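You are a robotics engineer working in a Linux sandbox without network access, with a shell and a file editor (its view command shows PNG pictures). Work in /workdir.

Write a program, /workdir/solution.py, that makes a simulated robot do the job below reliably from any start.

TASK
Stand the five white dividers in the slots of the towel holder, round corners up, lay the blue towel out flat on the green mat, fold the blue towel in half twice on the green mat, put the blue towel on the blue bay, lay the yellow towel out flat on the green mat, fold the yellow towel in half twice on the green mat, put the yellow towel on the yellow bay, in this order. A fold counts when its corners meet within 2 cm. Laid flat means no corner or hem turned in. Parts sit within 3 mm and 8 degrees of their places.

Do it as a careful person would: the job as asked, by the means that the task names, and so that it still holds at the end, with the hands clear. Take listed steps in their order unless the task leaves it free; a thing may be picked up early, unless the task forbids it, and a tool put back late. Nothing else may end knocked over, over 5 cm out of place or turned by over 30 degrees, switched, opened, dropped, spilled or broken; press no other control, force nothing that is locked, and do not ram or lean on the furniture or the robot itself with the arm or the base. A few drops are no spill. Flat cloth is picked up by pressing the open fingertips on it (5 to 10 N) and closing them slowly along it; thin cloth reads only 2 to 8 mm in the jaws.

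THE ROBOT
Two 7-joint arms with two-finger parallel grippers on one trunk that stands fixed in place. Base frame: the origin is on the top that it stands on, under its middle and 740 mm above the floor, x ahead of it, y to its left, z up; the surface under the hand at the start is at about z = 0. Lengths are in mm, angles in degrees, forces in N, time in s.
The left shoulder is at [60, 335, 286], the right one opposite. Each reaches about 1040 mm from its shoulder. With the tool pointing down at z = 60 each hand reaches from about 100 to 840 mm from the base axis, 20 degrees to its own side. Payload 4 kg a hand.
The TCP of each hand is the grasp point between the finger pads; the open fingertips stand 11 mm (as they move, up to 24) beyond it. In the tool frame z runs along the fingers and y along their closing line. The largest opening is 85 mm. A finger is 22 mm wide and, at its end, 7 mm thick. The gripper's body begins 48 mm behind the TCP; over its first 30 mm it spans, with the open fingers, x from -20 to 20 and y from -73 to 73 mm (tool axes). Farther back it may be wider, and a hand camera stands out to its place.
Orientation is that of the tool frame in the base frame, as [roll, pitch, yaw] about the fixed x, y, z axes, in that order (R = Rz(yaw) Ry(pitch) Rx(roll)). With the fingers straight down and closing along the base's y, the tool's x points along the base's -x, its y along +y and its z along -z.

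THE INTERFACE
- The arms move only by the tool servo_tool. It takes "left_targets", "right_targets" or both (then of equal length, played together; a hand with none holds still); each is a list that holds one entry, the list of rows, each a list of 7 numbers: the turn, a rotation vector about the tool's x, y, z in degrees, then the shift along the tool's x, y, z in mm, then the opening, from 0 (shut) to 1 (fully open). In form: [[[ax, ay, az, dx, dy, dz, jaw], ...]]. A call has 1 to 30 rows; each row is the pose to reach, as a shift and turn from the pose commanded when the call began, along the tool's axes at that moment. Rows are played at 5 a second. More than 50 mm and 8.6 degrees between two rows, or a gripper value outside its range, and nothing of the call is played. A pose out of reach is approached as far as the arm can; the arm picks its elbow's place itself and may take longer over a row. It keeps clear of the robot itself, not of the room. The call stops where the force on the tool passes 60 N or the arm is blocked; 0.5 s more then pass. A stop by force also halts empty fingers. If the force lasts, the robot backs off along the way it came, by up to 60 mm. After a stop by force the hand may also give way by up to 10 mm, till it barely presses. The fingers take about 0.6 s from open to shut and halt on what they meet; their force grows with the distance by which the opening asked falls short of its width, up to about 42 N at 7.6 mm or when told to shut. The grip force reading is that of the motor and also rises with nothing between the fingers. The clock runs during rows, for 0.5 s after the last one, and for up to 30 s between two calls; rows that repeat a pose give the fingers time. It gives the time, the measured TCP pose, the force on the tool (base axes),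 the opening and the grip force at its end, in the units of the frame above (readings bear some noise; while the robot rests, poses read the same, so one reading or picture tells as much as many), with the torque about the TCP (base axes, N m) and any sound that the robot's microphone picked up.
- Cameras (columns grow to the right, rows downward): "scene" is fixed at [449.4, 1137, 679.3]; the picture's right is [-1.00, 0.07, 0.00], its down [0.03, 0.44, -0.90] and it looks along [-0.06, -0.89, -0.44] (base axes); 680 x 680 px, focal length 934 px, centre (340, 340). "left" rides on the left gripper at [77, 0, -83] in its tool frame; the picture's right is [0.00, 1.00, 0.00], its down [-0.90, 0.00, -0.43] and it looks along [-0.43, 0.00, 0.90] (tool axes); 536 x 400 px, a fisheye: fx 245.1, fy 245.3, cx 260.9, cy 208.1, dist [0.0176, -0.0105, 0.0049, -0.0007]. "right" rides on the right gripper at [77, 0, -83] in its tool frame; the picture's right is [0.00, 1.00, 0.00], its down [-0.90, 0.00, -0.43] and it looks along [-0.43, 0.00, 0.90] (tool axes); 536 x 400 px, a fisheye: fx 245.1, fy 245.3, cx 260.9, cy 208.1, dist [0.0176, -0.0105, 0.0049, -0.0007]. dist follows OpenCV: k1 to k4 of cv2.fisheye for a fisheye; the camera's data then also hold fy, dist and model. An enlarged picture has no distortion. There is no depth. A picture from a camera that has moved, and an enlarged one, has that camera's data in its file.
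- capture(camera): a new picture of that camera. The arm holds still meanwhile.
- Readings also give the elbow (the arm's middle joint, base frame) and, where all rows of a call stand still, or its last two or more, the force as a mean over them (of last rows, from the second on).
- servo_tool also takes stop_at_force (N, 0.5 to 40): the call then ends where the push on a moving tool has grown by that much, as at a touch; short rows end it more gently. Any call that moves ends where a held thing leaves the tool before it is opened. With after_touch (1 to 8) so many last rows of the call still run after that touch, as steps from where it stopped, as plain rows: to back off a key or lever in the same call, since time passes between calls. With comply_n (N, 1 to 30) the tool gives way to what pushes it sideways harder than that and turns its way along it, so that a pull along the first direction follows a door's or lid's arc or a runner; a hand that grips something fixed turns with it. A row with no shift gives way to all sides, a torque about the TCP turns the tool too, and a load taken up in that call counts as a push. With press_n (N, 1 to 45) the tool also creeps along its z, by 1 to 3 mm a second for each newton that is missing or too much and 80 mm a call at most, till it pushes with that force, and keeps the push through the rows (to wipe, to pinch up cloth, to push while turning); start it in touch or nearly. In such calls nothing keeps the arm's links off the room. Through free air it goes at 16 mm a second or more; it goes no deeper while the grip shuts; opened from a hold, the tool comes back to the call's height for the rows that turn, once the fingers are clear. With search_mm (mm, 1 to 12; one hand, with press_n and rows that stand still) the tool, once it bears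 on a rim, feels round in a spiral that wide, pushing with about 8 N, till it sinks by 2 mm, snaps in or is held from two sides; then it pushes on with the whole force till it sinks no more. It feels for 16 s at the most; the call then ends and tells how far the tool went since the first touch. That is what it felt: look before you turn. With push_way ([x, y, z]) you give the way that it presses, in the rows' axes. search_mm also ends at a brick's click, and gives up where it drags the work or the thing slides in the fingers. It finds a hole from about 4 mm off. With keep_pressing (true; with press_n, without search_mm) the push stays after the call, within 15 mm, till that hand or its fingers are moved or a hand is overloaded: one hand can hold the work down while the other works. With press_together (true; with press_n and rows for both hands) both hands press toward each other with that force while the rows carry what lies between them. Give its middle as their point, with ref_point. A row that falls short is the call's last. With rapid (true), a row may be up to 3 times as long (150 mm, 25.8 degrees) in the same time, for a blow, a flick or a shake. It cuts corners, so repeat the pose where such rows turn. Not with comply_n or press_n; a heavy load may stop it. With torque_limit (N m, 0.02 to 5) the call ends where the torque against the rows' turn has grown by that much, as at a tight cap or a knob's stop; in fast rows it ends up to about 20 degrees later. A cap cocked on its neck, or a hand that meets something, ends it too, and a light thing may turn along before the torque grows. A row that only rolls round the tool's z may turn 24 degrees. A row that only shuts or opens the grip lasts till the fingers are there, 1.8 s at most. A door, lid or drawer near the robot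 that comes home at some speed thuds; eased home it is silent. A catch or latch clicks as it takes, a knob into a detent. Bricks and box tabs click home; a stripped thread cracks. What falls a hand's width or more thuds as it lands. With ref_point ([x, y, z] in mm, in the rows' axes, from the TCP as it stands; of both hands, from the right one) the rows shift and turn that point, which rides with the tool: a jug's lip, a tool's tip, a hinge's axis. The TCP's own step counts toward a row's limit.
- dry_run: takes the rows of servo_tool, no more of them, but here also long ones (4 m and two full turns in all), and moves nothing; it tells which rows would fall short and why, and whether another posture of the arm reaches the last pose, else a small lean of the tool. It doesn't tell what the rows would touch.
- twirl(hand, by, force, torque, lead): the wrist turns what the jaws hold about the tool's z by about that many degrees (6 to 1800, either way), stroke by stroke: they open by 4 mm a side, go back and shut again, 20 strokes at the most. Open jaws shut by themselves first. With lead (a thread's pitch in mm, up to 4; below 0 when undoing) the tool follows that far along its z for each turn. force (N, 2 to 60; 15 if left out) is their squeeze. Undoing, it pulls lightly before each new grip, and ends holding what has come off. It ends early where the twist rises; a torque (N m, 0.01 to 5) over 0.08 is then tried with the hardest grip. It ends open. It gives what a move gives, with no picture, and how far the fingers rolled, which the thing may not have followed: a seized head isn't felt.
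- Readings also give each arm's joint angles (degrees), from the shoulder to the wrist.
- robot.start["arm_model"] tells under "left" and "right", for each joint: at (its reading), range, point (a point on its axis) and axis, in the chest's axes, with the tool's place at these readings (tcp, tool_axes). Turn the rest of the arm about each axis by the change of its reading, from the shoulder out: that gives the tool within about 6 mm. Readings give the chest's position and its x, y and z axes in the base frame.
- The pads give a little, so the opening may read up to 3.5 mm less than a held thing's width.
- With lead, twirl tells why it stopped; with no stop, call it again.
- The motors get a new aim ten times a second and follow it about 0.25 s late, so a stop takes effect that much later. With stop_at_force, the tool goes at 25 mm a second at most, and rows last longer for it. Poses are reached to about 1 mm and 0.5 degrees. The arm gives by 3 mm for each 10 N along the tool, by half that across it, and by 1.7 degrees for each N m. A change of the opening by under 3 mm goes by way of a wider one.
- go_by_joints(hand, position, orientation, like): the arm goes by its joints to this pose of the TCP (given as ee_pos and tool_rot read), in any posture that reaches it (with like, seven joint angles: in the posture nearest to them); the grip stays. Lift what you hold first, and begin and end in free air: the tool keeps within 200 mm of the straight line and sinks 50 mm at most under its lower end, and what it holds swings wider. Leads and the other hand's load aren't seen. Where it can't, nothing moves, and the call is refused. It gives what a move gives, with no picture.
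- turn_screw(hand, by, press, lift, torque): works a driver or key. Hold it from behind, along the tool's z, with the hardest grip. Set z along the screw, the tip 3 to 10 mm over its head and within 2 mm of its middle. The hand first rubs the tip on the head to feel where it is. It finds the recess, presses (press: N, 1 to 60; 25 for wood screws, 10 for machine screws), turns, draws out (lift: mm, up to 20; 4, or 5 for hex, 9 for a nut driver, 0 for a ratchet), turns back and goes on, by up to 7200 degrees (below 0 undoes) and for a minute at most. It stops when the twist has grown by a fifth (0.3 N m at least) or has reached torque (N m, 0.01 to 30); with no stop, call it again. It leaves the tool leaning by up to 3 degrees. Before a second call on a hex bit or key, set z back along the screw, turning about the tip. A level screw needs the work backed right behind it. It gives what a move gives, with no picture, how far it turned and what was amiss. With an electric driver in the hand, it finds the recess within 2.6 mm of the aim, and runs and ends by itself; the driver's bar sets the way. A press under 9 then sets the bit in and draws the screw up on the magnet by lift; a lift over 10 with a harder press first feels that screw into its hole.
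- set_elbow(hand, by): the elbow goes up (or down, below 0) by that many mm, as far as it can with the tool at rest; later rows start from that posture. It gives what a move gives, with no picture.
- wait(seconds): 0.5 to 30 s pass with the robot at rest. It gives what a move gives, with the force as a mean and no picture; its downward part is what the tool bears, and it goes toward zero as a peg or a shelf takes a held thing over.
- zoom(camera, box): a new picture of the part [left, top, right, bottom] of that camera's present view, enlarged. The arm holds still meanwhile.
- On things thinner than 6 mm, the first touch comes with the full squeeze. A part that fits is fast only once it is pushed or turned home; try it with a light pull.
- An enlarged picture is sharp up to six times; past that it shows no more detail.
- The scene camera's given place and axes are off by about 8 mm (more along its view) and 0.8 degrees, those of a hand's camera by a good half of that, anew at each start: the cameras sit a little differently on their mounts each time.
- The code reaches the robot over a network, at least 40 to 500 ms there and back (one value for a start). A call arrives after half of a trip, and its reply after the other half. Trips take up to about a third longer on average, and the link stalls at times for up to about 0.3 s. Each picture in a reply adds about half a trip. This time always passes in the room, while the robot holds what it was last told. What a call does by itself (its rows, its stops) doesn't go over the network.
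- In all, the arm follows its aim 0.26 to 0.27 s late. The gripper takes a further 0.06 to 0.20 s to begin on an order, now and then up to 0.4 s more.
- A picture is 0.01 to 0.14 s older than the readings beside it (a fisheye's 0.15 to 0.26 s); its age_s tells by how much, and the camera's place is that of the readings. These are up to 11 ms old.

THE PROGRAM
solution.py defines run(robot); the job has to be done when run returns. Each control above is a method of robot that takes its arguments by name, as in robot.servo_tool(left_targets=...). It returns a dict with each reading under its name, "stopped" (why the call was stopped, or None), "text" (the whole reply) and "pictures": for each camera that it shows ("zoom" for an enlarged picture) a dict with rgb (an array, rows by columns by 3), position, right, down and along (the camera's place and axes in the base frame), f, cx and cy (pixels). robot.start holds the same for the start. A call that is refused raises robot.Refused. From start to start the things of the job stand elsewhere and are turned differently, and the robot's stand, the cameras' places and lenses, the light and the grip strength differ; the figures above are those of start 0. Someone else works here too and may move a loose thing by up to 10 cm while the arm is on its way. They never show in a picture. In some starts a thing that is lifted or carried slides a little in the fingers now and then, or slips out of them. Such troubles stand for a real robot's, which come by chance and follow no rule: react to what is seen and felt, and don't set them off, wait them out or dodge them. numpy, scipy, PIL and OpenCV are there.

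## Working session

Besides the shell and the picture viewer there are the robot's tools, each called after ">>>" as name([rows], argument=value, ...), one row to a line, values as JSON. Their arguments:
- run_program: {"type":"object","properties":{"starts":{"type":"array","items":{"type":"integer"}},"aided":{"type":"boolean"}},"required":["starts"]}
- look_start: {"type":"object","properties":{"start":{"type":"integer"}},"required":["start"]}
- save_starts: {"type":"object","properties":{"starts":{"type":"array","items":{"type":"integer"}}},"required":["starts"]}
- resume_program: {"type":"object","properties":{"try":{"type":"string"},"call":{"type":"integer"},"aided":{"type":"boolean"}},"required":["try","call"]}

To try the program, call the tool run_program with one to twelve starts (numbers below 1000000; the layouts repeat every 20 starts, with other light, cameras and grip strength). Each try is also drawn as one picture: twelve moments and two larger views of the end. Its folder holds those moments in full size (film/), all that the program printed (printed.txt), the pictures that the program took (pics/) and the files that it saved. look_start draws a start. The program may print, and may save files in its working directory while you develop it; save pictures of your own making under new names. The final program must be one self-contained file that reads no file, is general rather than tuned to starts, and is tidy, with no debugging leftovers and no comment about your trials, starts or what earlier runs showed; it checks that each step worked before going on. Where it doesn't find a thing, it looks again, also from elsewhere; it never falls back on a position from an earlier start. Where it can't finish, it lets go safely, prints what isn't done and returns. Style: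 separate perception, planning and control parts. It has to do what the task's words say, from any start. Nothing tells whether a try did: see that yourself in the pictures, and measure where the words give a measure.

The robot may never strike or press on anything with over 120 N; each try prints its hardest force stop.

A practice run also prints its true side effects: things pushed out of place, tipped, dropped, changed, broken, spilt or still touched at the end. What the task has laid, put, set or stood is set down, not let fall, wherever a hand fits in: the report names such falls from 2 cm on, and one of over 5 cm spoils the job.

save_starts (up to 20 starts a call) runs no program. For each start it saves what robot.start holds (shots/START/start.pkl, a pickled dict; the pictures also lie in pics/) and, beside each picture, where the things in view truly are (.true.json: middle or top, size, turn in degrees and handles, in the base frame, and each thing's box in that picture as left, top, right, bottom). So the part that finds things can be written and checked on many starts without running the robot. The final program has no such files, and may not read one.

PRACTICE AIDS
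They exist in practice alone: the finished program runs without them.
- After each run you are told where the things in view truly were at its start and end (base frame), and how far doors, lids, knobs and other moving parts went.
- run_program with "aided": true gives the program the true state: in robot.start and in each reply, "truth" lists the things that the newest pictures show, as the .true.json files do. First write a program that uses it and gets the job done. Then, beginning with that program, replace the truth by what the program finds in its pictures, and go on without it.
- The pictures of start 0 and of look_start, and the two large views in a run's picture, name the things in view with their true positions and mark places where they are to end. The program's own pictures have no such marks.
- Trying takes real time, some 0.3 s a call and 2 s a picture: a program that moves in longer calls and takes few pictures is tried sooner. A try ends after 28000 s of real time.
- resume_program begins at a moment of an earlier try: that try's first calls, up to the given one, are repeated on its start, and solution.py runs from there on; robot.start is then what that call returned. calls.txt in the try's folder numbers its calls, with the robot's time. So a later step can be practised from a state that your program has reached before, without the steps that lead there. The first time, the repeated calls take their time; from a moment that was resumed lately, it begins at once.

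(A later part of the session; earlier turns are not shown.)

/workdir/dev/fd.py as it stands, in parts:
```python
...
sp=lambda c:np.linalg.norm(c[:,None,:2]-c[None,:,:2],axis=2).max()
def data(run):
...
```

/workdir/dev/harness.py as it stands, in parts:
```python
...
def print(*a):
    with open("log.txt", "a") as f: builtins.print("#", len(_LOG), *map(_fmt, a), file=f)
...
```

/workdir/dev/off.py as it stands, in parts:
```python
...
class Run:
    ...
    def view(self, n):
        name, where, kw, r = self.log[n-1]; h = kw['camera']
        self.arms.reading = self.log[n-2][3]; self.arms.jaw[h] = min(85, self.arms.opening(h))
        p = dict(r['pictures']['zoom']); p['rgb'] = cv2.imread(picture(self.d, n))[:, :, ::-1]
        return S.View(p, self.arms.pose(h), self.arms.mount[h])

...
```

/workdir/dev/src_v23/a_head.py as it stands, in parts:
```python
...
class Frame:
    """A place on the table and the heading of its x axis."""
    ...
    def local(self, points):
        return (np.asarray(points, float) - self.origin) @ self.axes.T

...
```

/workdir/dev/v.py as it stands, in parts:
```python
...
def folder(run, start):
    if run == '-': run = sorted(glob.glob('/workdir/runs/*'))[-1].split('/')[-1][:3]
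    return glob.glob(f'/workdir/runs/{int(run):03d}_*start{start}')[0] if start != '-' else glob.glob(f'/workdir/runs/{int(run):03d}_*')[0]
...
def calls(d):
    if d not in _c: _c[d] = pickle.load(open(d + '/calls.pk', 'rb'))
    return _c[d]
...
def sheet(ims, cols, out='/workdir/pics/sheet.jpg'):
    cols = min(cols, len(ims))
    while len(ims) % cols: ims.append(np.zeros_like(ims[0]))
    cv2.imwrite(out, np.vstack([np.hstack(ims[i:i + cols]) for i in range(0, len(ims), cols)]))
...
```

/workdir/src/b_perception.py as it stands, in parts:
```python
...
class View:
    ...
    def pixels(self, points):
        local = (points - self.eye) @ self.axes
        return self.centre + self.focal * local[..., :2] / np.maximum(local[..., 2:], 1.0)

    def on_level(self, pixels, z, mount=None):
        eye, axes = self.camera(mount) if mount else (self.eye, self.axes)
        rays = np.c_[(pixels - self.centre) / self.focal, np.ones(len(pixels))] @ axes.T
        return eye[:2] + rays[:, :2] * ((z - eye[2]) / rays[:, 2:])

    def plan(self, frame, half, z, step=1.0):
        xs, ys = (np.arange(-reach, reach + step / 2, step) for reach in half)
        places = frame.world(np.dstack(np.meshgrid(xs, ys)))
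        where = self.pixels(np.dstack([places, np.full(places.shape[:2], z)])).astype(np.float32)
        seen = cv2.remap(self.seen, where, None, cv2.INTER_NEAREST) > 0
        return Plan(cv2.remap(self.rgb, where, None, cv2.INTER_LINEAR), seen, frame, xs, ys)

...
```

```bash
cd /workdir && cat dev/v.py dev/off.py; python3 dev/fd.py 50
```

```text
"""v.py pics RUN:START:n,n,n ... [size cols]   | v.py calls RUN START a b | v.py where RUN START pattern"""
import sys, glob, pickle, numpy as np, cv2, re, json
np.set_printoptions(precision=1, suppress=True, linewidth=250, legacy="1.25")
def folder(run, start):
    if run == '-': run = sorted(glob.glob('/workdir/runs/*'))[-1].split('/')[-1][:3]
    return glob.glob(f'/workdir/runs/{int(run):03d}_*start{start}')[0] if start != '-' else glob.glob(f'/workdir/runs/{int(run):03d}_*')[0]
_c = {}
def calls(d):
    if d not in _c: _c[d] = pickle.load(open(d + '/calls.pk', 'rb'))
    return _c[d]
def picture(d, n):
    log = calls(d)[0]
    shots = [i + 1 for i, c in enumerate(log) if c[0] in ('zoom', 'capture')]
    files = [f for f in sorted(glob.glob(d + '/pics/*.png'), key=lambda f: int(f.split('/')[-1].split('_')[0])) if not f.split('/')[-1].startswith('000')]
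    files = files[-len(shots):]
    return files[shots.index(n)]
def tile(d, n, size, mark=True):
    n = min((i + 1 for i, c in enumerate(calls(d)[0]) if c[0] in ('zoom', 'capture')), key=lambda k: abs(k - n))
    name, where, kw, r = calls(d)[0][n - 1]
    im = cv2.imread(picture(d, n)); p = list(r['pictures'].values())[0]
    im = np.clip(im * (235 / np.percentile(im, 99)), 0, 255).astype(np.uint8)
    s = size / im.shape[1]; im = cv2.resize(im, (size, size), interpolation=cv2.INTER_AREA)
    if "peek" in where and not mark: im = np.ascontiguousarray(im[::-1, ::-1])
    for t in (r.get('truth') or []) if mark else []:
        for i, c in enumerate(t.get('own_corners', [])):
            v = np.array(c) - p['position']; z = v @ p['along']
            if z > 10:
                u = (int(s * (p['cx'] + p['f'] * (v @ p['right']) / z)), int(s * (p['cy'] + p['f'] * (v @ p['down']) / z)))
                cv2.circle(im, u, 2, (0, 0, 255), -1); cv2.putText(im, str(i), (u[0] + 4, u[1]), 0, 0.4, (0, 0, 255), 1)
    cv2.putText(im, f"s{d.split('start')[-1]} #{n} {'/'.join(where.split('/')[-4:-2])}", (4, 14), 0, 0.42, (0, 0, 0), 3)
    cv2.putText(im, f"s{d.split('start')[-1]} #{n} {'/'.join(where.split('/')[-4:-2])}", (4, 14), 0, 0.42, (255, 255, 255), 1)
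    return im
def sheet(ims, cols, out='/workdir/pics/sheet.jpg'):
    cols = min(cols, len(ims))
    while len(ims) % cols: ims.append(np.zeros_like(ims[0]))
    cv2.imwrite(out, np.vstack([np.hstack(ims[i:i + cols]) for i in range(0, len(ims), cols)]))
if __name__ == '__main__':
    a = sys.argv[1:]
    if a[0] == 'pics':
        import os; os.path.exists('/workdir/pics/sheet.jpg') and os.remove('/workdir/pics/sheet.jpg')
        nums = [int(x) for x in a[1:] if x.isdigit()] + [380, 4][len([x for x in a[1:] if x.isdigit()]):]
        ims = []
        for spec in [x for x in a[1:] if ':' in x]:
            run, starts, sel = spec.split(':')
            for start in starts.split(','):
                d = folder(run, start)
                for x in sel.split(','):
                    ns = [int(x)] if x.isdigit() else [i + 1 for i, c in enumerate(calls(d)[0]) if c[0] in ('zoom', 'capture') and re.search(x, c[1])]
                    ims += [tile(d, n, nums[0], 'nomark' not in a) for n in ns]
        sheet(ims, nums[1]); print(len(ims), 'tiles')
    if a[0] == 'calls':
        d = folder(a[1], a[2]); log = calls(d)[0]
        for n in range(int(a[3]), min(len(log), int(a[4])) + 1):
            name, where, kw, r = log[n - 1]
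            out = [n, name[:5], where[-44:], {k: v for k, v in kw.items() if 'targets' not in k and k not in ('box', 'seconds')} or '']
            for h in ('left', 'right'):
                if f'{h}_targets' in kw: out += [h[0], len(kw[f'{h}_targets'][0]), np.array(r[f'{h}_ee_pos']), 'F', np.array(r[f'{h}_ft_force']), 'o', r[f'{h}_opening']]
            if len(a) > 5 and name == 'zoom': out += [(t['name'][:12], t.get('middle', t.get('top')), t.get('turn')) for t in r.get('truth', []) if re.search(a[5], t['name'])]
            print(*out)
"""offline helpers: rebuild Views of a run"""
import sys, glob, types, pickle, numpy as np, cv2
sys.path.insert(0,'/workdir/dev')
from v import folder, calls, picture, sheet
S = types.ModuleType('S'); sys.modules['S'] = S
exec("".join(open(f).read() for f in sorted(glob.glob('/workdir/src/[a-e]_*.py'))), S.__dict__)
class Run:
    def __init__(self, run, start, cal=True):
        self.d = folder(run, start); self.log, st = calls(self.d)
        self.arms = S.Arms(types.SimpleNamespace(start=st))
        f = self.d + '/mounts.pk'
        try: m = pickle.load(open(f, 'rb'))
        except FileNotFoundError:
            m = {}
            for h in S.HANDS:
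                ns = [n for n in self.shots(r'^__init__/look$|alibrat') if self.log[n-1][2]['camera'] == h][-6:]
                vs = [self.view(n) for n in ns]
                mt = S.calibrate(vs, self.arms.mount[h], *S.find_mat(vs))[0]; m[h] = (mt.place, mt.axes)
            pickle.dump(m, open(f, 'wb'))
        self.arms.mount = {h: S.Mount(*v) for h, v in m.items()}
    def shots(self, pat):
        import re
        return [i+1 for i, c in enumerate(self.log) if c[0] == 'zoom' and re.search(pat, c[1])]
    def truth(self, n, name): return [t for t in self.log[n-1][3].get('truth') or [] if name in t['name']]
    def view(self, n):
        name, where, kw, r = self.log[n-1]; h = kw['camera']
        self.arms.reading = self.log[n-2][3]; self.arms.jaw[h] = min(85, self.arms.opening(h))
        p = dict(r['pictures']['zoom']); p['rgb'] = cv2.imread(picture(self.d, n))[:, :, ::-1]
        return S.View(p, self.arms.pose(h), self.arms.mount[h])

globals().update({k: v for k, v in S.__dict__.items() if not k.startswith('_') and k not in ('run',)})
== {'SLOTS': (), 'ROUNDS': 10, 'STACK_BIAS': 35}
3b fl z15 | 2,-2 5,-7 | q16 w14.8 | 31 > -9,-18 -18,-26 -19,-6 (32)
3y fl z9 | -9,7 -16,-25 | q18
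3y sfl z10 | 0,-5 2,-17 | q12 w16.8 | 17 > -3,-9 -8,-15 -10,-1 (17)
4b fl z14 | 3,0 1,-8 | q16 w15.8 | 17 > 1,3 -7,-8 -9,10 (18)
4y fl z14 | 6,-2 1,-16 | q14 w15.7 | 17 > 3,-3 -4,-13 -4,4 (17)
13b fl z14 | -2,-6 5,-12 | q7 w15.1 | 19 > -2,-14 -4,-2 -7,4 (19)
13y fl z14 | 1,-9 3,-17 | q12 w16.8 | 16 > -6,-12 -6,-15 -4,0 (16)
14b fl z13 | 3,2 -11,-10 | q23 w13.7 | 21 > -2,5 -19,-8 -13,9 (21)
14y fl z13 | 2,0 -2,-8 | q15 w14.4 | 18 > 3,2 -7,-14 -8,4 (19)
15b fl z15 | -3,-4 9,-17 | q7 w13.5 | 16 > 5,-6 2,-1 1,8 (15)
15y ffl z9 | 0,-2 -1,-7 | q14 w14.8 | 17 > -3,-6 -3,-13 -5,4 (17)
16b fl z14 | 0,-6 12,-16 | q9 w14.5 | 21 > -9,-19 -15,-15 -18,-7 (21)
16y fl z12 | -3,-6 5,-13 | q18 w15.2 | 24 > 5,-8 1,2 -4,13 (23)
   half mean 0,-3 1,-13 sd 4,4 7,5
   quarter mean 1,-4 -3,-9 -1,0 sd 4,3 6,5 4,3
   bay0 mean -1,-7 -7,-11 -10,3 sd 5,7 6,7 6,6
   bay mean -1,-7 -7,-11 -8,4 sd 5,8 7,7 6,6
   at 0,9
== {'SLOTS': (), 'ROUNDS': 10}
0b fl z17 | -2,-4 6,-17 | q13 w12.5 | 14 > -4,-1 -8,-4 -13,-5 (14)
0y fl z9 | -2,-4 2,-16 | q8 w14.0 | 20 > -10,-19 -12,-16 -14,-9 (21)
1b fl z13 | -2,-7 2,-14 | q9 w14.2 | 17 > 8,-3 8,5 5,11 (14)
1y fl z12 | -3,-5 1,-16 | q15 w13.6 | 21 > -4,-8 -12,-15 -7,4 (20)
6b fl z9 | -10,-7 0,-20 | q13 w14.3 | 25 > -22,-10 -11,-8 -9,2 (24)
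6y fl z15 | 0,-3 -1,-10 | q23 w14.7 | 37 > -1,11 -7,-8 20,18 (37)
7b fll z7 | 4,-2 -2,-9 | q19 w13.1 | 27 > -5,-8 -13,-23 -11,0 (26)
7y fl z10 | 0,-1 5,-11 | q14 w8.8 | 51 > 3,-50 0,-51 -1,-25 (51)
8b fl z9 | -5,3 -10,-31 | q16 w14.8 | 36 > -20,2 -26,25 -11,24 (36)
8y fl z13 | 8,1 -2,-9 | q25 w14.7 | 31 > 4,-1 -18,-25 -13,-11 (33)
12b fl z9 | -7,-6 1,-18 | q28 w13.1 | 37 > -9,-8 0,-4 -1,28 (37)
12y fl z10 | -1,-4 4,-14 | q12 w14.1 | 19 > -4,-7 -9,-15 -8,3 (18)
   half mean -2,-3 0,-15 sd 4,3 4,6
   quarter mean -1,-4 -4,-10 -2,-1 sd 5,3 4,9 3,7
   bay0 mean -5,-7 -9,-13 -10,1 sd 8,5 6,9 5,6
   bay mean -6,-8 -8,-11 -8,1 sd 8,5 7,9 6,6
   at -4,8
```

```bash
cd /workdir && cat > dev/o_bay.py <<'E'
import sys; sys.path.insert(0,'/workdir/dev')
from off import *
from fd import data, sp
ims=[]
for T in data(sys.argv[1]):
    if 'bay' not in T: continue
    r=Run(sys.argv[1],T['id'][:-1]); v=r.view(T['n']['bay']); c=T['bay']
    fr=Frame(c[:,:2].mean(0)+[20,-20])
    p=v.plan(fr,(50,50),30,1/3)
    im=np.clip(p.rgb*235/np.percentile(p.rgb,90),0,255).astype(np.uint8)[:,:,::-1].copy()
    for i,k in enumerate(c):
        q=v.on_level(v.pixels(k[None]),30)[0]; u=tuple(np.round((fr.local(q)+50)*3).astype(int).tolist())
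        cv2.circle(im,u,2,(0,0,255),-1); cv2.putText(im,str(i+1),(u[0]+3,u[1]),0,0.4,(0,0,255))
    cv2.putText(im,f"{T['id']} {sp(c):.0f}",(200,290),0,0.6,(0,0,0),2)
    ims.append(im)
sheet(ims[:12],4)
E
python3 dev/o_bay.py 50
```

```text
(no output)
```

View /workdir/pics/sheet.jpg

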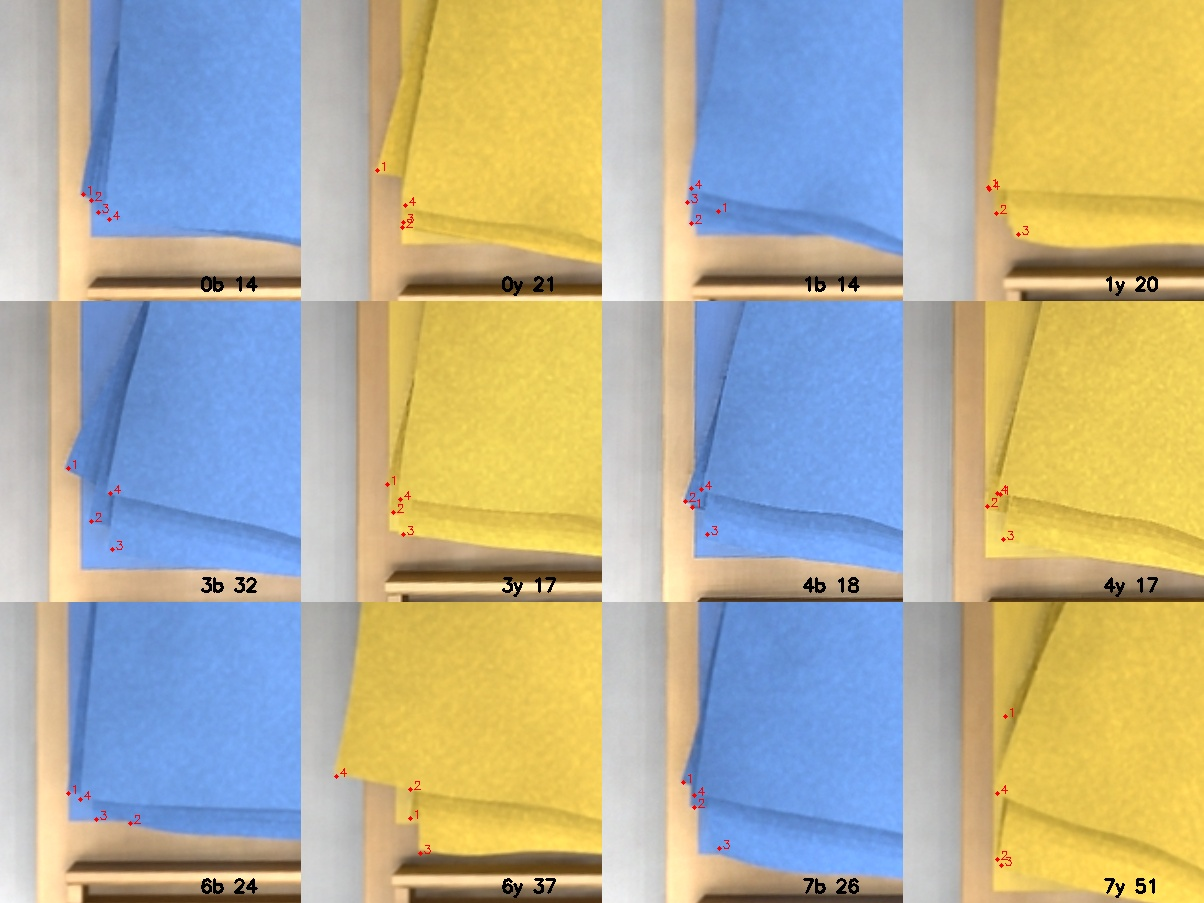

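```bash
cd /workdir && cat > /tmp/a.py <<'E'
import sys; sys.path.insert(0,'/workdir/dev')
from fd import *
I=lambda a:' '.join(','.join(str(int(round(x))) for x in r) for r in np.atleast_2d(a))
for run in (45,50):
    D=[T for T in data(run) if 'bay' in T]
    for var in sorted({T['var'] for T in D}):
        G=[T for T in D if T['var']==var]; print(run,var)
        ds=[]
        for T in G:
            q=T['quarter'][:,:2]; b=-T.get('bay0',T['bay'])[:,:2]
            q=q-q[1:3].mean(0); b=b-b[1:3].mean(0)
            ds.append(b-q); print('  ',T['id'],T['w_fold_again'],T['w_put_away'],'q',I(q),'| d',I(b-q),'z',I(T['quarter'][:,2]))
        ds=np.array(ds); print('  med',I(np.median(ds,0)),'mad',I(1.48*np.median(abs(ds-np.median(ds,0)),0)))
log=calls(folder(50,3))[0]
print([t for c in log if c[0]=='zoom' for t in c[3]['truth'] if 'own_corners' in t][-1])
E
python3 /tmp/a.py
```

```text
45 {'ROUNDS': 12, 'STACK_PINCH': (4, 66, 7, 15)}
   0b [8.1] [13.8] q 4,10 2,6 -2,-6 0,11 | d 4,-4 -4,-4 4,4 7,10 z 5,10,18,32
   0y [8.9] [13.0] q 2,8 4,8 -4,-8 5,12 | d 12,7 1,-3 -1,3 1,15 z 9,19,22,28
   1b [12.3] [16.0] q -1,7 3,3 -3,-3 3,11 | d 1,0 0,1 0,-1 -7,4 z 3,8,10,21
   1y [9.8] [14.2] q 2,7 2,8 -2,-8 6,13 | d 2,-13 -4,-4 4,4 6,6 z 5,10,14,30
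   2b [6.8] [14.4] q -3,4 0,4 0,-4 0,8 | d 12,10 0,-2 0,2 -1,10 z 3,9,13,28
   2y [6.7] [13.9] q -1,6 1,7 -1,-7 2,7 | d 14,4 0,-2 0,2 2,7 z 3,9,10,29
   5b [11.4] [15.7] q -2,2 2,2 -2,-2 -6,10 | d 0,0 -2,-2 2,2 6,8 z 3,8,11,21
   5y [11.2] [15.0] q 2,4 2,6 -2,-6 2,10 | d 8,5 0,-3 0,3 -2,10 z 3,9,11,26
   6b [12.0] [16.6] q 0,4 2,5 -2,-5 0,11 | d 2,-2 -2,-1 2,1 8,13 z 3,8,9,34
   6y [8.9] [14.6] q 0,6 0,4 0,-4 2,14 | d 10,6 -2,-1 2,1 5,8 z 3,8,12,27
   7b [8.4] [14.4] q 8,10 2,4 -2,-4 2,8 | d 4,-2 -4,-4 4,4 8,14 z 7,9,19,25
  med 4,0 -2,-2 2,2 5,10 mad 5,7 2,1 2,1 5,4
45 {'ROUNDS': 12}
   8b [11.3] [16.4] q -6,5 2,4 -2,-4 -2,8 | d 15,4 0,-2 0,2 3,10 z 6,15,22,26
   8y [8.8] [15.9] q -5,10 4,2 -4,-2 -14,8 | d 16,14 2,-1 -2,1 0,6 z 3,12,13,21
   9b [7.0] [13.6] q 9,8 1,0 -1,0 -3,4 | d 0,0 -3,-2 3,2 3,11 z 8,8,14,32
   9y [6.8] [13.1] q 4,7 4,9 -4,-9 2,8 | d 4,-2 -2,-2 2,2 0,4 z 5,10,17,28
   10b [8.4] [15.9] q 5,10 1,3 -1,-3 1,10 | d 0,-3 0,-2 0,2 0,6 z 5,7,17,29
   10y [9.7] [14.4] q 4,7 4,3 -4,-3 -14,6 | d 0,0 -4,-5 4,5 12,13 z 6,14,13,21
   11b [8.8] [15.2] q 0,5 2,7 -2,-7 3,12 | d 6,-8 -3,-4 3,4 0,4 z 3,9,12,26
   11y [7.6] [13.9] q 4,10 1,4 -1,-4 0,11 | d 4,-4 0,-1 0,1 2,6 z 3,7,16,28
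   12b [8.3] [11.1] q 3,2 -6,-2 6,2 1,2 | d -15,-10 -1,-4 1,4 0,8 z 7,10,17,34
   12y [7.6] [13.7] q 5,6 1,4 -1,-4 -2,0 | d 0,-8 0,-1 0,1 -2,2 z 3,9,13,29
   19b [10.1] [13.8] q -2,3 4,3 -4,-3 -4,11 | d 14,10 0,0 0,0 0,7 z 3,8,9,22
   19y [7.0] [13.7] q 1,6 3,6 -3,-6 1,8 | d 7,3 -3,-3 3,3 -1,10 z 3,9,9,27
  med 4,-1 -1,-2 1,2 0,6 mad 5,7 2,1 2,1 1,3
50 {'SLOTS': (), 'ROUNDS': 10, 'STACK_BIAS': 35}
   3b [13.2] [14.8] q 1,8 5,6 -5,-6 -2,10 | d 13,12 -1,-2 1,2 -4,8 z 3,8,8,22
   3y [9.2] [16.8] q 0,9 2,3 -2,-3 -2,6 | d 4,3 0,0 0,0 -4,6 z 3,8,12,25
   4b [11.6] [15.8] q -1,6 2,6 -2,-6 -1,10 | d 4,-2 2,0 -2,0 -10,0 z 5,10,10,26
   4y [8.9] [15.7] q -5,7 2,5 -2,-5 -1,9 | d 6,2 2,0 -2,0 -4,3 z 4,10,14,29
   13b [8.9] [15.1] q -1,4 -1,-3 1,3 -2,4 | d 4,4 2,-3 -2,3 -2,8 z 3,9,14,21
   13y [8.4] [16.8] q -2,10 0,2 0,-2 0,6 | d 7,4 1,0 -1,0 2,8 z 3,8,13,28
   14b [11.8] [13.7] q 6,6 8,8 -8,-8 2,6 | d 6,-3 0,-1 0,1 -6,3 z 6,12,18,30
   14y [7.6] [14.4] q -1,8 1,8 -1,-8 0,8 | d 4,-2 4,0 -4,0 -8,1 z 3,8,9,28
   15b [8.2] [13.5] q 2,6 2,0 -2,0 -2,6 | d -5,-3 0,-3 0,3 -3,6 z 3,9,14,23
   15y [8.2] [14.8] q 0,9 -1,5 1,-5 3,8 | d 4,1 1,-2 -1,2 -6,6 z 3,9,11,28
   16b [8.2] [14.5] q -2,8 0,0 0,0 -8,4 | d 14,9 2,-2 -2,2 0,5 z 3,8,13,20
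   16y [7.3] [15.2] q 1,4 0,-4 0,4 -11,10 | d -4,-2 2,-1 -2,1 4,7 z 4,10,15,22
  med 4,2 1,-1 -1,1 -4,6 mad 1,5 2,1 2,1 3,2
50 {'SLOTS': (), 'ROUNDS': 10}
   0b [8.3] [12.5] q 4,6 2,2 -2,-2 -6,-4 | d 2,-2 0,0 0,0 0,2 z 3,8,12,18
   0y [7.9] [14.0] q 0,7 0,1 0,-1 -2,1 | d 10,10 0,-2 0,2 0,10 z 3,8,13,19
   1b [8.1] [14.2] q -2,6 -1,-3 1,3 -2,4 | d -5,-6 1,-1 -1,1 -1,9 z 3,8,14,20
   1y [8.5] [13.6] q 4,10 2,4 -2,-4 0,10 | d 3,2 2,0 -2,0 -2,8 z 3,7,8,27
   6b [7.7] [14.3] q 6,8 -5,1 5,-1 3,1 | d 10,2 0,-2 0,2 4,11 z 7,9,11,24
   6y [6.2] [14.7] q 1,12 2,10 -2,-10 1,6 | d 2,-14 0,0 0,0 22,10 z 3,8,17,31
   7b [7.1] [13.1] q 0,10 4,9 -4,-9 0,5 | d 10,6 0,-1 0,1 -4,11 z 4,9,3,31
   7y [8.2] [8.8] q 4,5 5,5 -5,-5 -3,9 | d -7,46 -4,-6 4,6 0,16 z 3,9,10,23
   8b [8.2] [14.8] q 10,-4 2,-8 -2,8 12,0 | d 14,-10 0,-4 0,4 0,10 z 9,14,15,28
   8y [7.1] [14.7] q -2,10 5,12 -5,-12 -1,4 | d 8,2 4,1 -4,-1 -6,5 z 4,11,6,33
   12b [8.2] [13.1] q 6,8 0,2 0,-2 1,26 | d -1,-2 -4,-4 4,4 2,8 z 7,9,14,32
   12y [8.1] [14.1] q 0,8 0,2 0,-2 0,10 | d 6,2 2,2 -2,-2 -4,6 z 3,12,22,28
  med 4,2 0,-1 0,1 0,9 mad 8,6 1,2 1,2 3,3
{'name': 'yellow towel', 'centre': [303.0, -422.0, 24.0], 'corners': [[362.0, -350.0, 42.0], [226.0, -366.0, 19.0], [256.0, -507.0, 19.0], [386.0, -475.0, 25.0]], 'top_z': 43.0, 'own_corners': [[226.0, -366.0, 19.0], [223.0, -375.0, 15.0], [233.0, -374.0, 37.0], [231.0, -360.0, 25.0]], 'lies_open': 0.27}
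```

```bash
cd /workdir && ls runs | grep -v -E "^0(0|1|2[0-2])" | cut -c1-3 | uniq -c | tr '\n' ' '; echo; for d in $(ls -d runs/04[6-9]* runs/051* runs/03* runs/04[0-4]*); do n=$(ls -d ${d%%_*}* | wc -l); [ $n -lt 3 ] && { echo $d; grep -E "variant|quarter|bay|out |laid" $d/log.txt | cut -c1-170; }; done; cat dev/x_closed.py
```

```text
      5 023       1 024       8 025       1 026       1 027       1 028       1 029       1 030       1 031       1 032       1 033       1 034       1 035      12 036       1 037       6 038       1 039       1 040       1 041       1 042       1 043       1 044      12 045       1 046       1 047       1 048       1 049      12 050       1 051 
runs/030_start20
# 0 variant 19 {'V': {'edge': 'open', 'bias': -25, 'depth': 56, 'h': 19}}
# 7 quarter [[-6,-2,6],[-6,-13,8],[-5,0,29]] [14 29] z1 3
# 23 laid [[0,5,12],[-2,-3,8],[-1,10,49]] [13 50] tipz 15.9 15.6 [464,-18,19]
# 29 out [[-5,1,5],[-5,-12,8],[-3,4,25]] [16 25] tipz 96.1 45.6 [464,-20,14]
runs/031_start20
# 0 variant 19 {'V': {}}
# 7 quarter [[-6,-2,6],[-6,-13,8],[-5,0,29]] [14 29] z1 3
# 22 bay [[-7,0,6],[-7,-10,11],[-4,9,27]] [19 28] z1 15 [298,-243,24]
runs/032_start20
# 0 variant 19 {'V': {'folds': 1, 'END_PINCH': (2, 38, 6, 40)}}
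# 14 quarter [[-6,-1,5],[-5,-12,8],[-4,1,23]] [13 23] z1 4
# 29 bay [[-8,2,5],[-9,-9,12],[-2,11,23]] [21 25] z1 16 [296,-242,24]
runs/033_start20
# 0 variant 19 {'V': {'edge': 'corner', 'depth': 66, 'h': 19}}
# 7 quarter [[-6,-2,6],[-6,-13,8],[-5,0,29]] [14 29] z1 3
# 23 laid [[-3,-6,3],[-7,-11,3],[17,-17,38]] [24 44] tipz 15.2 11.5 [468,-30,18]
# 29 out [[3,-7,4],[-4,-21,0],[7,-17,29]] [21 34] tipz 96.9 44.7 [472,-34,18]
runs/034_start20
# 0 variant 19 {'V': {'BAY_Z': 52, 'BAY_END': -8, 'RELEASE': ((0, 52, 45), (0, 52, 45), (-35, 36, 45), (-55, 36, 45))}}
# 7 quarter [[-6,-2,6],[-6,-13,8],[-5,0,29]] [14 29] z1 3
# 19 bay [[-14,-2,4],[-11,-8,9],[-8,11,24]] [19 27] z1 17 [298,-243,24]
runs/035_start20
# 0 variant 19 {'V': {'BAY_Z': 30, 'BAY_END': -10, 'RELEASE': ((0, 28, 32), (0, 26, 32), (-20, 22, 32), (-65, 22, 32))}}
# 7 quarter [[-6,-2,6],[-6,-13,8],[-5,0,29]] [14 29] z1 3
# 19 bay [[-6,3,9],[-8,-11,10],[-4,6,32]] [17 32] z1 9 [255,-244,24]
runs/037_start10
# 0 variant 5 {'V': {'depth': 42, 'lean': ((0, 5), (1, 5))}}
# 36 out [2.4 1.7] 3.0 29.5
runs/039_start20
# 0 variant 19 {'V': {}}
# 7 quarter [[-6,-2,6],[-6,-13,8],[-5,0,29]] [14 29] z1 3
# 19 bay [[-4,3,6],[-12,-8,6],[-8,10,26]] [18 28] z1 15 [301,-233,24]
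runs/040_start10
# 0 variant 5 {'V': {'shut': (9, 17, 26), 'STACK_WAY': 90, 'STACK_BIAS': -22, 'STACK_PINCH': (4, 67, 7, 20)}}
# 26 quarter [[-8,-2,5],[-8,92,1],[0,127,11]] [129 129]
# 39 bay [[9,-13,4],[-92,-11,6],[-128,-5,16]] [137 137]
runs/041_start10
# 0 variant 5 {'V': {'push': 6, 'stages': [[(13, 10, 45, 14)], [(28, 22, 45, 14)], [(42, 24, 45, 20)], [(50, 10, 45, 25)], [(50, 10, 0, 25), (50, 10, 0, 25)]]}}
# 36 out [3.7 -0.5] 3.0 30.3
runs/042_start2
# 0 variant 9 {'V': {'lean': 15, 'blue': [(45, 16, 10, 6, 0), (32, 16, 10, 6, 0)], 'yellow': [(32, 20, 10, 8, 0), (32, 26, 10, 8, 0)]}}
runs/043_start20
# 0 variant 19 {'V': {'n': 10, 'stages': [[(28, 14, 1, 18)], [(42, 26, 1, 25)], [(58, 24, 1, 35)], [(66, 12, 1, 40)], [(66, 12, 0, 40), (66, 12, 0, 40)]]}}
# 7 quarter [[-6,-2,6],[-6,-13,8],[-5,0,29]] [14 29] z1 3
# 38 bay [[1,7,5],[-2,2,9],[2,20,23]] [20 30] z1 15 [300,-240,25]
runs/044_start20
# 0 variant 19 {'V': {'STACK_WAY': 90, 'STACK_BIAS': 5, 'STACK_PINCH': (4, 67, 7, 18)}}
# 7 quarter [[-6,-2,6],[-6,-13,8],[-5,0,29]] [14 29] z1 3
# 19 bay [[-1,-1,6],[0,-8,11],[6,12,26]] [20 29] z1 15 [298,-237,24]
runs/046_start12
# 0 variant 19 {'V': {}}
# 21 quarter [[495,-77,10],[504,-72,8],[504,-73,30],[507,-72,17]]
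runs/047_start11
# 0 variant 5 {'V': {}}
runs/048_start11
# 0 variant 5 {'V': {'side': 1, 'STACK_BIAS': 0}}
# 39 quarter [512,-76,5] [[-6,-4,4],[1,-10,6],[0,-4,21]] [10 21]
# 44 NOTE _custom_run/_put_away/rest/travel [left hand out of reach, approached as far as the arm can: row 4 (row 4: joint 4, 6 at its end (1 is at the shoulder); short b
# 56 bay [230,-196,20] [[-30,-26,-5],[-14,-27,-5],[-12,-20,22]] [39 40]
runs/049_start11
# 0 variant 5 {'V': {'front': 1, 'STACK_BIAS': 26, 'skims': (39, 35), 'BEYOND': {'left': 4, 'right': 9}}}
# 34 quarter [512,-77,3] [[-1,-6,5],[4,-7,10],[-1,-6,25]] [8 25]
# 46 bay [226,-184,16] [[-11,-13,3],[-6,-10,7],[-8,-4,24]] [17 25]
runs/051_start13
# 0 variant 19 {'V': {'tests': [(270, 45, 35, 16, 0), (270, 45, 35, 0, 0), (0, 45, 35, 14, 0), (0, 45, 35, 0, 0)]}}
def _custom_run(robot):
    _set(V)
    arms, table = _resume(robot)
    colour = "blue"
    towel = Towel(arms, table, colour); towel.place = np.array([445.0, 0.0]); towel.folds = 2
    cloth = towel._survey()
    order = np.argsort(_corners(colour)[0][:, 2])
    def report(*a):
        c = _corners(colour)[0][order]; print(*a, _i(c[0]), _i(c[1:] - c[0]), _spread(c))
    report("start")
    for wy, depth, lean, shut, bias in V["tests"]:
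        hand = "left"
        box, size = bounding_box(cloth.points, wy)
        hold = hold_on(hand, box.child(-size[0] / 2, bias), 180.0 if wy == 270 else 90.0)
        path = [altered(hold.finger_at(1, depth, 25, max(jaw, 18), min(lean, np.degrees(np.arcsin(min(0.9, 0.85 * 24 / (max(jaw, 18) + 7)))))), jaw=jaw)
                for jaw in np.r_[[depth + 10] * 3, np.linspace(depth + 10, shut, 12), [shut] * 2]]
        arms.travel({hand: altered(path[0], rise=40)}, height=100.0)
        arms.go(hand, *path[:2], step=12.0)
        arms.go(hand, *path, press_n=5.0)
        w = arms.opening(hand)
        snap = lambda: arms.robot.zoom(camera="scene", box=[250, 330, 470, 550]) if wy == 0 else _peek(arms, "right", arms.pose(hand)[XYZ] - [0, 20, 40], 25)
        if wy == 270:
            arms.go("right", pose([260, -60], 150, -345, OPEN, 12 * way(15)))
        snap()
        hang = size[0] - depth + 15
        at = lambda x, z, jaw=shut: hold.finger_at(1, x, z, jaw, lean)
        arms.go(hand, at(depth + 10, 55), at(hang - 10, hang), at(hang + 20, hang + 40), *[at(190, hang + 40)] * 3, step=15.0)
        snap()
        arms.go(hand, at(190, hang + 5), at(140, hang - 15), at(80, hang - 50), at(depth - 8, 24), step=10.0)
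        snap()
        arms.go(hand, at(depth - 8, 33, 42), at(depth - 8, 33, 42), at(depth - 35, 36, 42), at(depth - 35, 70, 42), step=5.0)
        towel.place = box.origin
        cloth = towel._survey(); report(wy, depth, lean, shut, "w", w)
```

```bash
cd /workdir && cut -c1-150 runs/051_start13/log.txt | grep -v NOTE; python3 dev/v.py pics 51:13:'peek|survey' 300 5 nomark
```

```text
# 0 variant 19 {'V': {'tests': [(270, 45, 35, 16, 0), (270, 45, 35, 0, 0), (0, 45, 35, 14, 0), (0, 45, 35, 0, 0)]}}
# 6 start [519,-73,3] [[0,-7,6],[2,-1,11],[-1,0,18]] [7 18]
# 24 270 45 35 16 w 16.9 [521,-78,5] [[-10,-16,8],[-4,7,8],[-4,15,16]] [31 32]
# 42 270 45 35 0 w 13.7 [523,-84,5] [[-10,-12,8],[-5,17,9],[-4,33,17]] [45 46]
# 54 0 45 35 14 w 14.1 [545,-67,3] [[-35,-25,9],[-36,0,11],[-35,14,20]] [43 43]
# 66 0 45 35 0 w 10.4 [544,-61,3] [[-35,-28,8],[-42,-6,12],[-39,9,19]] [44 45]
# 66 real 365.3
15 tiles
```

View /workdir/pics/sheet.jpg

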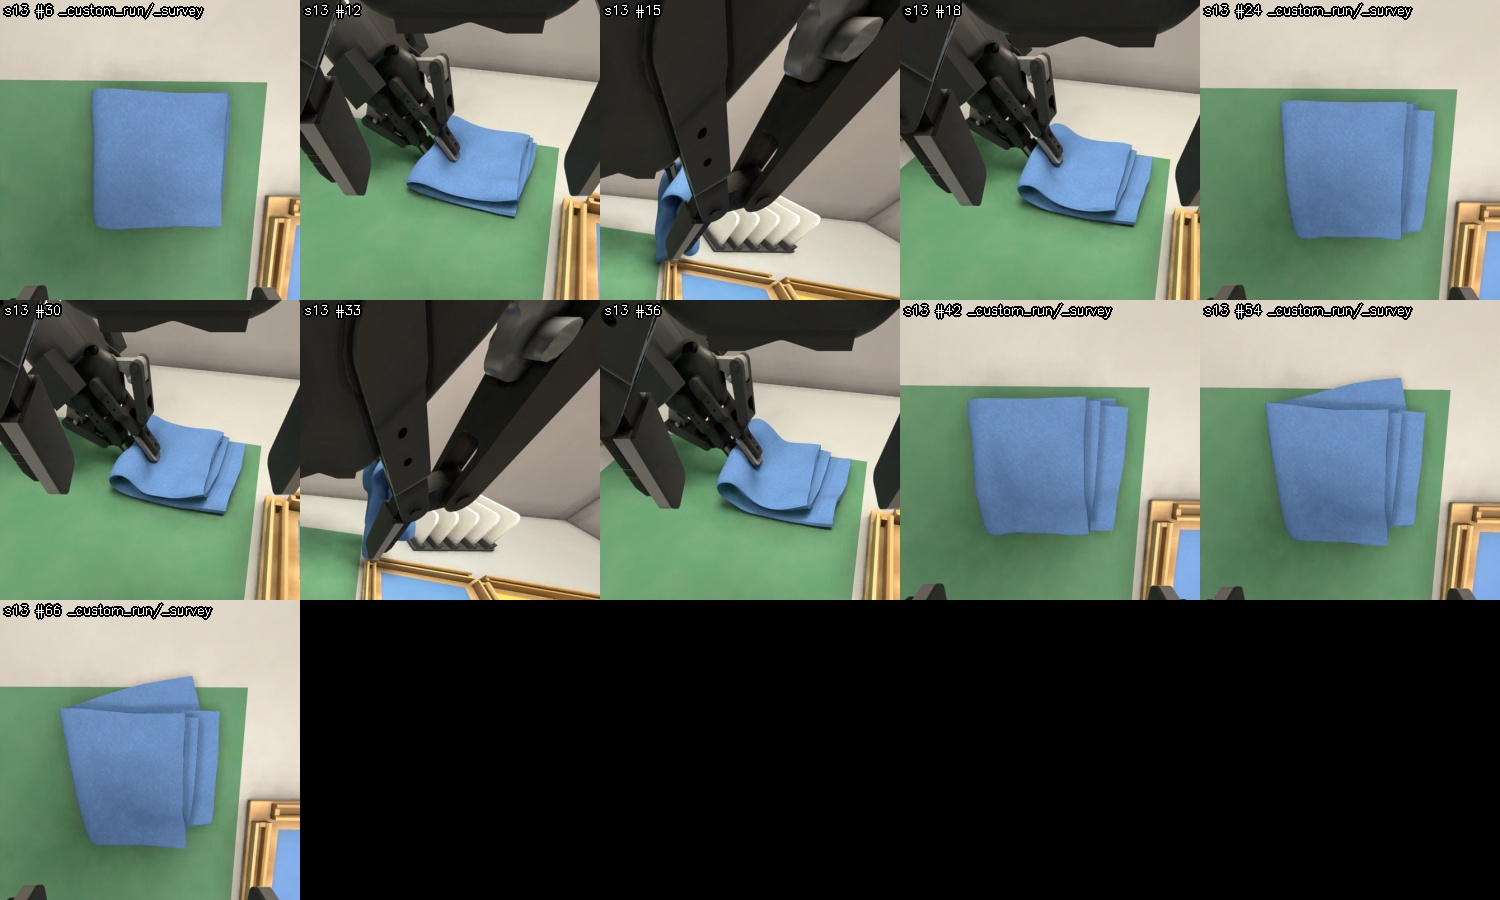

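```bash
cd /workdir && cat > /tmp/a.py <<'E'
import sys; sys.path.insert(0,'/workdir/dev')
from fd import *
I=lambda a:' '.join(','.join(str(int(round(x))) for x in r) for r in np.atleast_2d(a))
for run in sys.argv[1:]:
    D=[T for T in data(run) if 'bay' in T]
    for var in sorted({T['var'] for T in D}):
        G=[T for T in D if T['var']==var]; print(run,var)
        ds=[]
        for T in G:
            q=T['quarter'][:,:2]; b=T.get('bay0',T['bay'])[:,:2]
            z=lambda a:a@[1,1j]
            k=np.round(np.angle(z(q.mean(0)-T['quarter_mid'][:2])/z(b.mean(0)-T['bay_mid'][:2]))/(np.pi/2)); b=z(b)*1j**k; b=np.c_[b.real,b.imag]
            q=q-q[1:3].mean(0); b=b-b[1:3].mean(0)
            ds.append(b-q); print('  ',T['id'],T['w_put_away'],'| d',I(b-q),int(sp(T['quarter'])),int(sp(T['bay'])))
        ds=np.array(ds); print('  med',I(np.median(ds,0)),'mad',I(1.48*np.median(abs(ds-np.median(ds,0)),0)))
E
python3 /tmp/a.py 36 38
```

```text
36 {'SLOTS': (), 'ROUNDS': 9, 'BY_EDGE': 1, 'END_PINCH': (2, 38, 6, 35)}
   5b [10.5] | d 17,52 0,-2 0,2 7,10 30 83
   5y [10.2] | d 16,21 0,-2 0,2 6,9 22 46
   7b [10.3] | d 11,18 2,3 -2,-3 4,2 18 40
   7y [11.0] | d 24,38 0,-2 0,2 6,9 28 68
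  med 16,30 0,-2 0,2 6,9 mad 4,15 0,0 0,0 0,1
36 {'SLOTS': (), 'ROUNDS': 9, 'BY_EDGE': 1}
   0b [10.4] | d 29,16 1,-4 -1,4 11,2 58 90
   0y [11.5] | d 12,18 0,-2 0,2 6,8 24 43
   6b [9.2] | d 23,44 -3,0 3,0 10,8 27 74
   6y [8.9] | d 11,36 -4,-2 4,2 4,10 27 60
  med 18,26 -1,-2 1,2 8,8 mad 9,15 3,1 3,1 3,1
36 {'SLOTS': (), 'ROUNDS': 9, 'END_PINCH': (2, 38, 6, 35)}
   9b [9.3] | d 28,59 -4,0 4,0 8,4 15 71
   9y [11.9] | d 5,5 -3,-6 3,6 7,12 5 21
   11b [10.9] | d 30,62 -2,0 2,0 10,12 19 85
   11y [13.7] | d 8,-6 2,2 -2,-2 8,6 18 21
  med 18,32 -2,0 2,0 8,8 mad 16,43 2,2 2,2 1,5
36 {'SLOTS': (), 'ROUNDS': 9}
   8b [10.6] | d 8,12 2,-2 -2,2 8,10 15 27
   8y [14.4] | d -3,-4 1,0 -1,0 2,8 14 23
   10b [15.2] | d 0,-2 0,-2 0,2 2,6 6 7
   10y [15.6] | d 4,-2 0,-1 0,1 4,10 13 19
  med 2,-2 0,-2 0,2 4,9 mad 5,1 1,1 1,1 2,2
38 {'SLOTS': (), 'ROUNDS': 9, 'END_PINCH': (2, 38, 6, 35)}
   3b [15.5] | d 6,8 0,-2 0,2 10,8 8 18
   3y [17.2] | d 4,8 0,2 0,-2 4,6 15 17
   5b [10.6] | d 28,47 0,-1 0,1 10,7 17 67
  med 6,8 0,-1 0,1 10,7 mad 4,1 0,1 0,1 0,1
38 {'SLOTS': (), 'ROUNDS': 9}
   0b [13.4] | d 4,1 0,-2 0,2 3,9 16 20
   0y [13.4] | d 4,6 2,-3 -2,3 8,6 13 19
   2b [12.2] | d 0,7 0,-4 0,4 2,6 13 16
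   2y [15.1] | d 4,6 1,-2 -1,2 9,10 12 18
   4b [15.4] | d 5,5 0,-3 0,3 6,9 15 16
   4y [11.4] | d 28,60 1,-2 -1,2 4,4 6 71
  med 4,6 1,-3 -1,3 5,8 mad 1,1 1,0 1,0 3,2
```

```bash
cd /workdir && cat > /tmp/b.py <<'E'
import sys; sys.path.insert(0,'/workdir/dev')
from fd import *
I=lambda a:' '.join(','.join(str(int(round(x))) for x in r) for r in np.atleast_2d(a))
for run in sys.argv[1:]:
    rows=[]
    for T in data(run):
        if 'half' not in T: continue
        log=calls(T['dir'])[0]; col={'b':'blue','y':'yellow'}[T['id'][-1]]
        c=[np.array(t['own_corners']) for t in log[T['n']['flat']-1][3]['truth'] if t['name']==col+' towel'][0]
        order=[int(np.linalg.norm(c-f,axis=1).argmin()) for f in T['flat']]
        f=T['flat'][:,:2]; h=T['half'][:,:2]; L=np.linalg.norm
        rows.append((order[0]%2,f"{T['id']} {''.join(map(str,order))} dd{L(f[0]-f[2])-L(f[1]-f[3]):.0f} w{T['w_fold_once']} low {I((h-f)[[0,3]])} | {I([h[1]-h[0],h[2]-h[3]])} q{sp(T.get('quarter',f)):.0f} b{sp(T.get('bay',f)):.0f}"))
    for r in sorted(rows): print(*r)
E
python3 /tmp/b.py 50 45
```

```text
0 0b 0321 dd17 w[2.9, 4.8] low 3,1 -1,0 | -2,-4 6,-17 q13 b14
0 0y 0321 dd8 w[4.5, 3.4] low 0,0 -1,0 | -2,-4 2,-16 q8 b21
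0 13b 0321 dd10 w[4.8, 3.3] low 0,-1 -1,1 | -2,-6 5,-12 q7 b19
0 15b 0321 dd8 w[4.1, 3.9] low 1,0 -3,1 | -3,-4 9,-17 q7 b15
0 16b 0321 dd12 w[4.4, 5.4] low 1,0 -4,1 | 0,-6 12,-16 q9 b21
0 16y 0321 dd11 w[4.1, 3.8] low 2,0 -8,0 | -3,-6 5,-13 q18 b23
0 1b 0321 dd4 w[4.9, 4.0] low -1,-1 -3,0 | -2,-7 2,-14 q9 b14
0 3b 0321 dd9 w[4.0, 3.8] low 1,0 -1,1 | 2,-2 5,-7 q16 b32
0 7y 0321 dd7 w[5.7, 4.3] low 3,0 -7,1 | 0,-1 5,-11 q14 b51
1 12b 1032 dd-13 w[3.7, 4.1] low -3,-2 -2,-2 | -7,-6 1,-18 q28 b37
1 12y 1032 dd-5 w[4.0, 3.7] low 1,-1 0,0 | -1,-4 4,-14 q12 b18
1 13y 1032 dd-11 w[3.3, 4.4] low -1,-4 0,0 | 1,-9 3,-17 q12 b16
1 14b 1032 dd-9 w[2.5, 3.5] low -1,-2 1,0 | 3,2 -11,-10 q23 b21
1 14y 1032 dd-5 w[2.8, 3.8] low -2,-3 0,0 | 2,0 -2,-8 q15 b19
1 15y 1032 dd6 w[4.4, 4.4] low -2,-1 0,0 | 0,-2 -1,-7 q14 b17
1 1y 1032 dd-6 w[3.3, 4.7] low 4,-2 0,0 | -3,-5 1,-16 q15 b20
1 3y 1032 dd-12 w[4.3, 6.9] low -2,-3 0,-1 | -9,7 -16,-25 q18 b392
1 3y 1032 dd4 w[4.5, 4.6] low -2,-1 -1,1 | 0,-5 2,-17 q12 b17
1 4b 1032 dd-2 w[3.7, 4.6] low 0,-3 0,0 | 3,0 1,-8 q16 b18
1 4y 1032 dd-6 w[4.2, 4.9] low -3,-4 -1,-1 | 6,-2 1,-16 q14 b17
1 6b 1032 dd-5 w[4.9, 3.9] low -2,-1 -1,0 | -10,-7 0,-20 q13 b24
1 6y 1032 dd-9 w[2.8, 5.2] low -1,-2 0,0 | 0,-3 -1,-10 q23 b37
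1 7b 1032 dd-6 w[3.3, 4.4] low -4,-2 0,0 | 4,-2 -2,-9 q19 b26
1 8b 1032 dd-9 w[4.7, 6.4] low -4,-3 -2,-1 | -5,3 -10,-31 q16 b36
1 8y 1032 dd-13 w[3.6, 5.7] low -2,-4 -1,-2 | 8,1 -2,-9 q25 b33
0 0y 0123 dd-2 w[4.3, 3.1] low -2,-2 0,1 | -2,3 -5,-10 q21 b33
0 10y 0321 dd13 w[4.8, 4.1] low -2,0 -6,3 | -5,0 17,-15 q19 b21
0 19b 0321 dd13 w[3.0, 4.1] low -2,-2 0,2 | 6,1 9,-15 q14 b22
0 5b 0321 dd13 w[3.4, 3.6] low 0,0 -3,1 | 3,-1 10,-12 q13 b18
0 8b 0123 dd-6 w[4.4, 3.4] low -3,-7 0,1 | 3,5 3,-7 q12 b20
0 8y 0321 dd16 w[4.7, 4.9] low 0,-1 -1,2 | 4,-4 16,-15 q19 b31
1 0b 1032 dd-5 w[3.9, 4.5] low -3,-3 1,0 | -4,-4 4,-12 q17 b24
1 10b 1032 dd-11 w[3.7, 4.7] low 2,-5 -1,0 | -3,-3 0,-14 q14 b17
1 11b 1032 dd-6 w[2.9, 4.1] low -2,-3 0,0 | 5,1 -3,-2 q20 b19
1 11y 1032 dd-6 w[3.1, 4.8] low 3,-3 0,0 | -4,-6 1,-10 q15 b20
1 12b 1032 dd-11 w[3.6, 4.7] low -2,-2 0,0 | -7,1 2,-19 q12 b23
1 12y 1032 dd-4 w[3.7, 3.9] low 4,0 1,0 | -6,-1 -6,-17 q13 b10
1 19y 1032 dd-13 w[5.0, 3.9] low 2,-6 0,0 | 1,-1 -5,-14 q14 b20
1 1b 3012 dd-10 w[3.0, 4.4] low -1,-4 0,0 | 5,-4 0,-11 q15 b19
1 1y 1032 dd-8 w[3.1, 4.6] low -1,-2 1,0 | 0,1 -5,-9 q22 b26
1 2b 1032 dd-16 w[4.3, 4.3] low -3,-7 0,-1 | 2,-1 0,-15 q12 b19
1 2y 1032 dd-12 w[2.7, 5.3] low 2,-5 0,0 | 2,2 -1,-12 q14 b21
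1 5y 1032 dd-14 w[3.4, 3.9] low 4,-3 0,1 | 1,1 -1,-11 q16 b23
1 6b 1032 dd-5 w[5.1, 5.2] low -3,-3 1,2 | 0,1 -3,-17 q16 b29
1 6y 1032 dd-10 w[3.0, 5.5] low 2,-8 0,-1 | 0,-2 0,-11 q17 b24
1 7b 1032 dd-14 w[2.9, 4.9] low 2,-6 -2,0 | -5,-6 0,-16 q17 b25
1 9b 1032 dd-4 w[3.6, 4.0] low -1,-1 0,0 | -7,-6 -3,-17 q13 b16
1 9y 1032 dd-9 w[2.9, 2.8] low -2,-3 0,0 | 0,1 -3,-12 q19 b20
```

```bash
cd /workdir && cut -c1-170 runs/042_start2/log.txt | grep -v NOTE; head -3 runs/042_start2/calls.txt | cut -c1-200; for s in 0 2 3; do tail -1 runs/038_start$s/calls.txt | cut -c1-100; done;  python3 dev/v.py pics 42:2:'look|peek' 300 4
```

```text
# 0 variant 9 {'V': {'lean': 15, 'blue': [(45, 16, 10, 6, 0), (32, 16, 10, 6, 0)], 'yellow': [(32, 20, 10, 8, 0), (32, 26, 10, 8, 0)]}}
# 6 blue  [[-64,-64,3],[-78,-68,10],[-80,-64,14],[-70,-58,21]] [16 19]
# 6 [0 1 2 3]
# 9 tip z 14.2 [-5.6 -4.7]
# 13 blue [45 16 10 6 0] [[-66,-64,3],[-80,-66,10],[-80,-62,15],[-68,-58,22]] [15 19]
# 17 tip z 14.3 [-6.8 -5.2]
# 21 blue [32 16 10 6 0] [[-68,-64,3],[-82,-66,10],[-84,-62,15],[-70,-58,22]] [15 19]
# 28 yellow  [[-74,-60,3],[-90,-60,9],[-86,-62,15],[-72,-66,23]] [18 22]
# 28 [0 1 2 3]
# 31 tip z 11.2 [6.7 7.5]
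# 35 yellow [32 20 10 8 0] [[-92,-80,3],[-112,-74,10],[-110,-78,20],[-94,-82,25]] [19 24]
# 38 tip z 10.0 [8.1 7.4]
# 42 yellow [32 26 10 8 0] [[-90,-78,3],[-110,-74,10],[-106,-76,19],[-94,-88,24]] [20 24]
# 45 real 113.0
1 2.2 s go_by_joints
2 5.7 s go_by_joints
3 9.1 s servo_tool
212 563.9 s servo_tool
220 576.7 s servo_tool
198 512.5 s servo_tool
8 tiles
```

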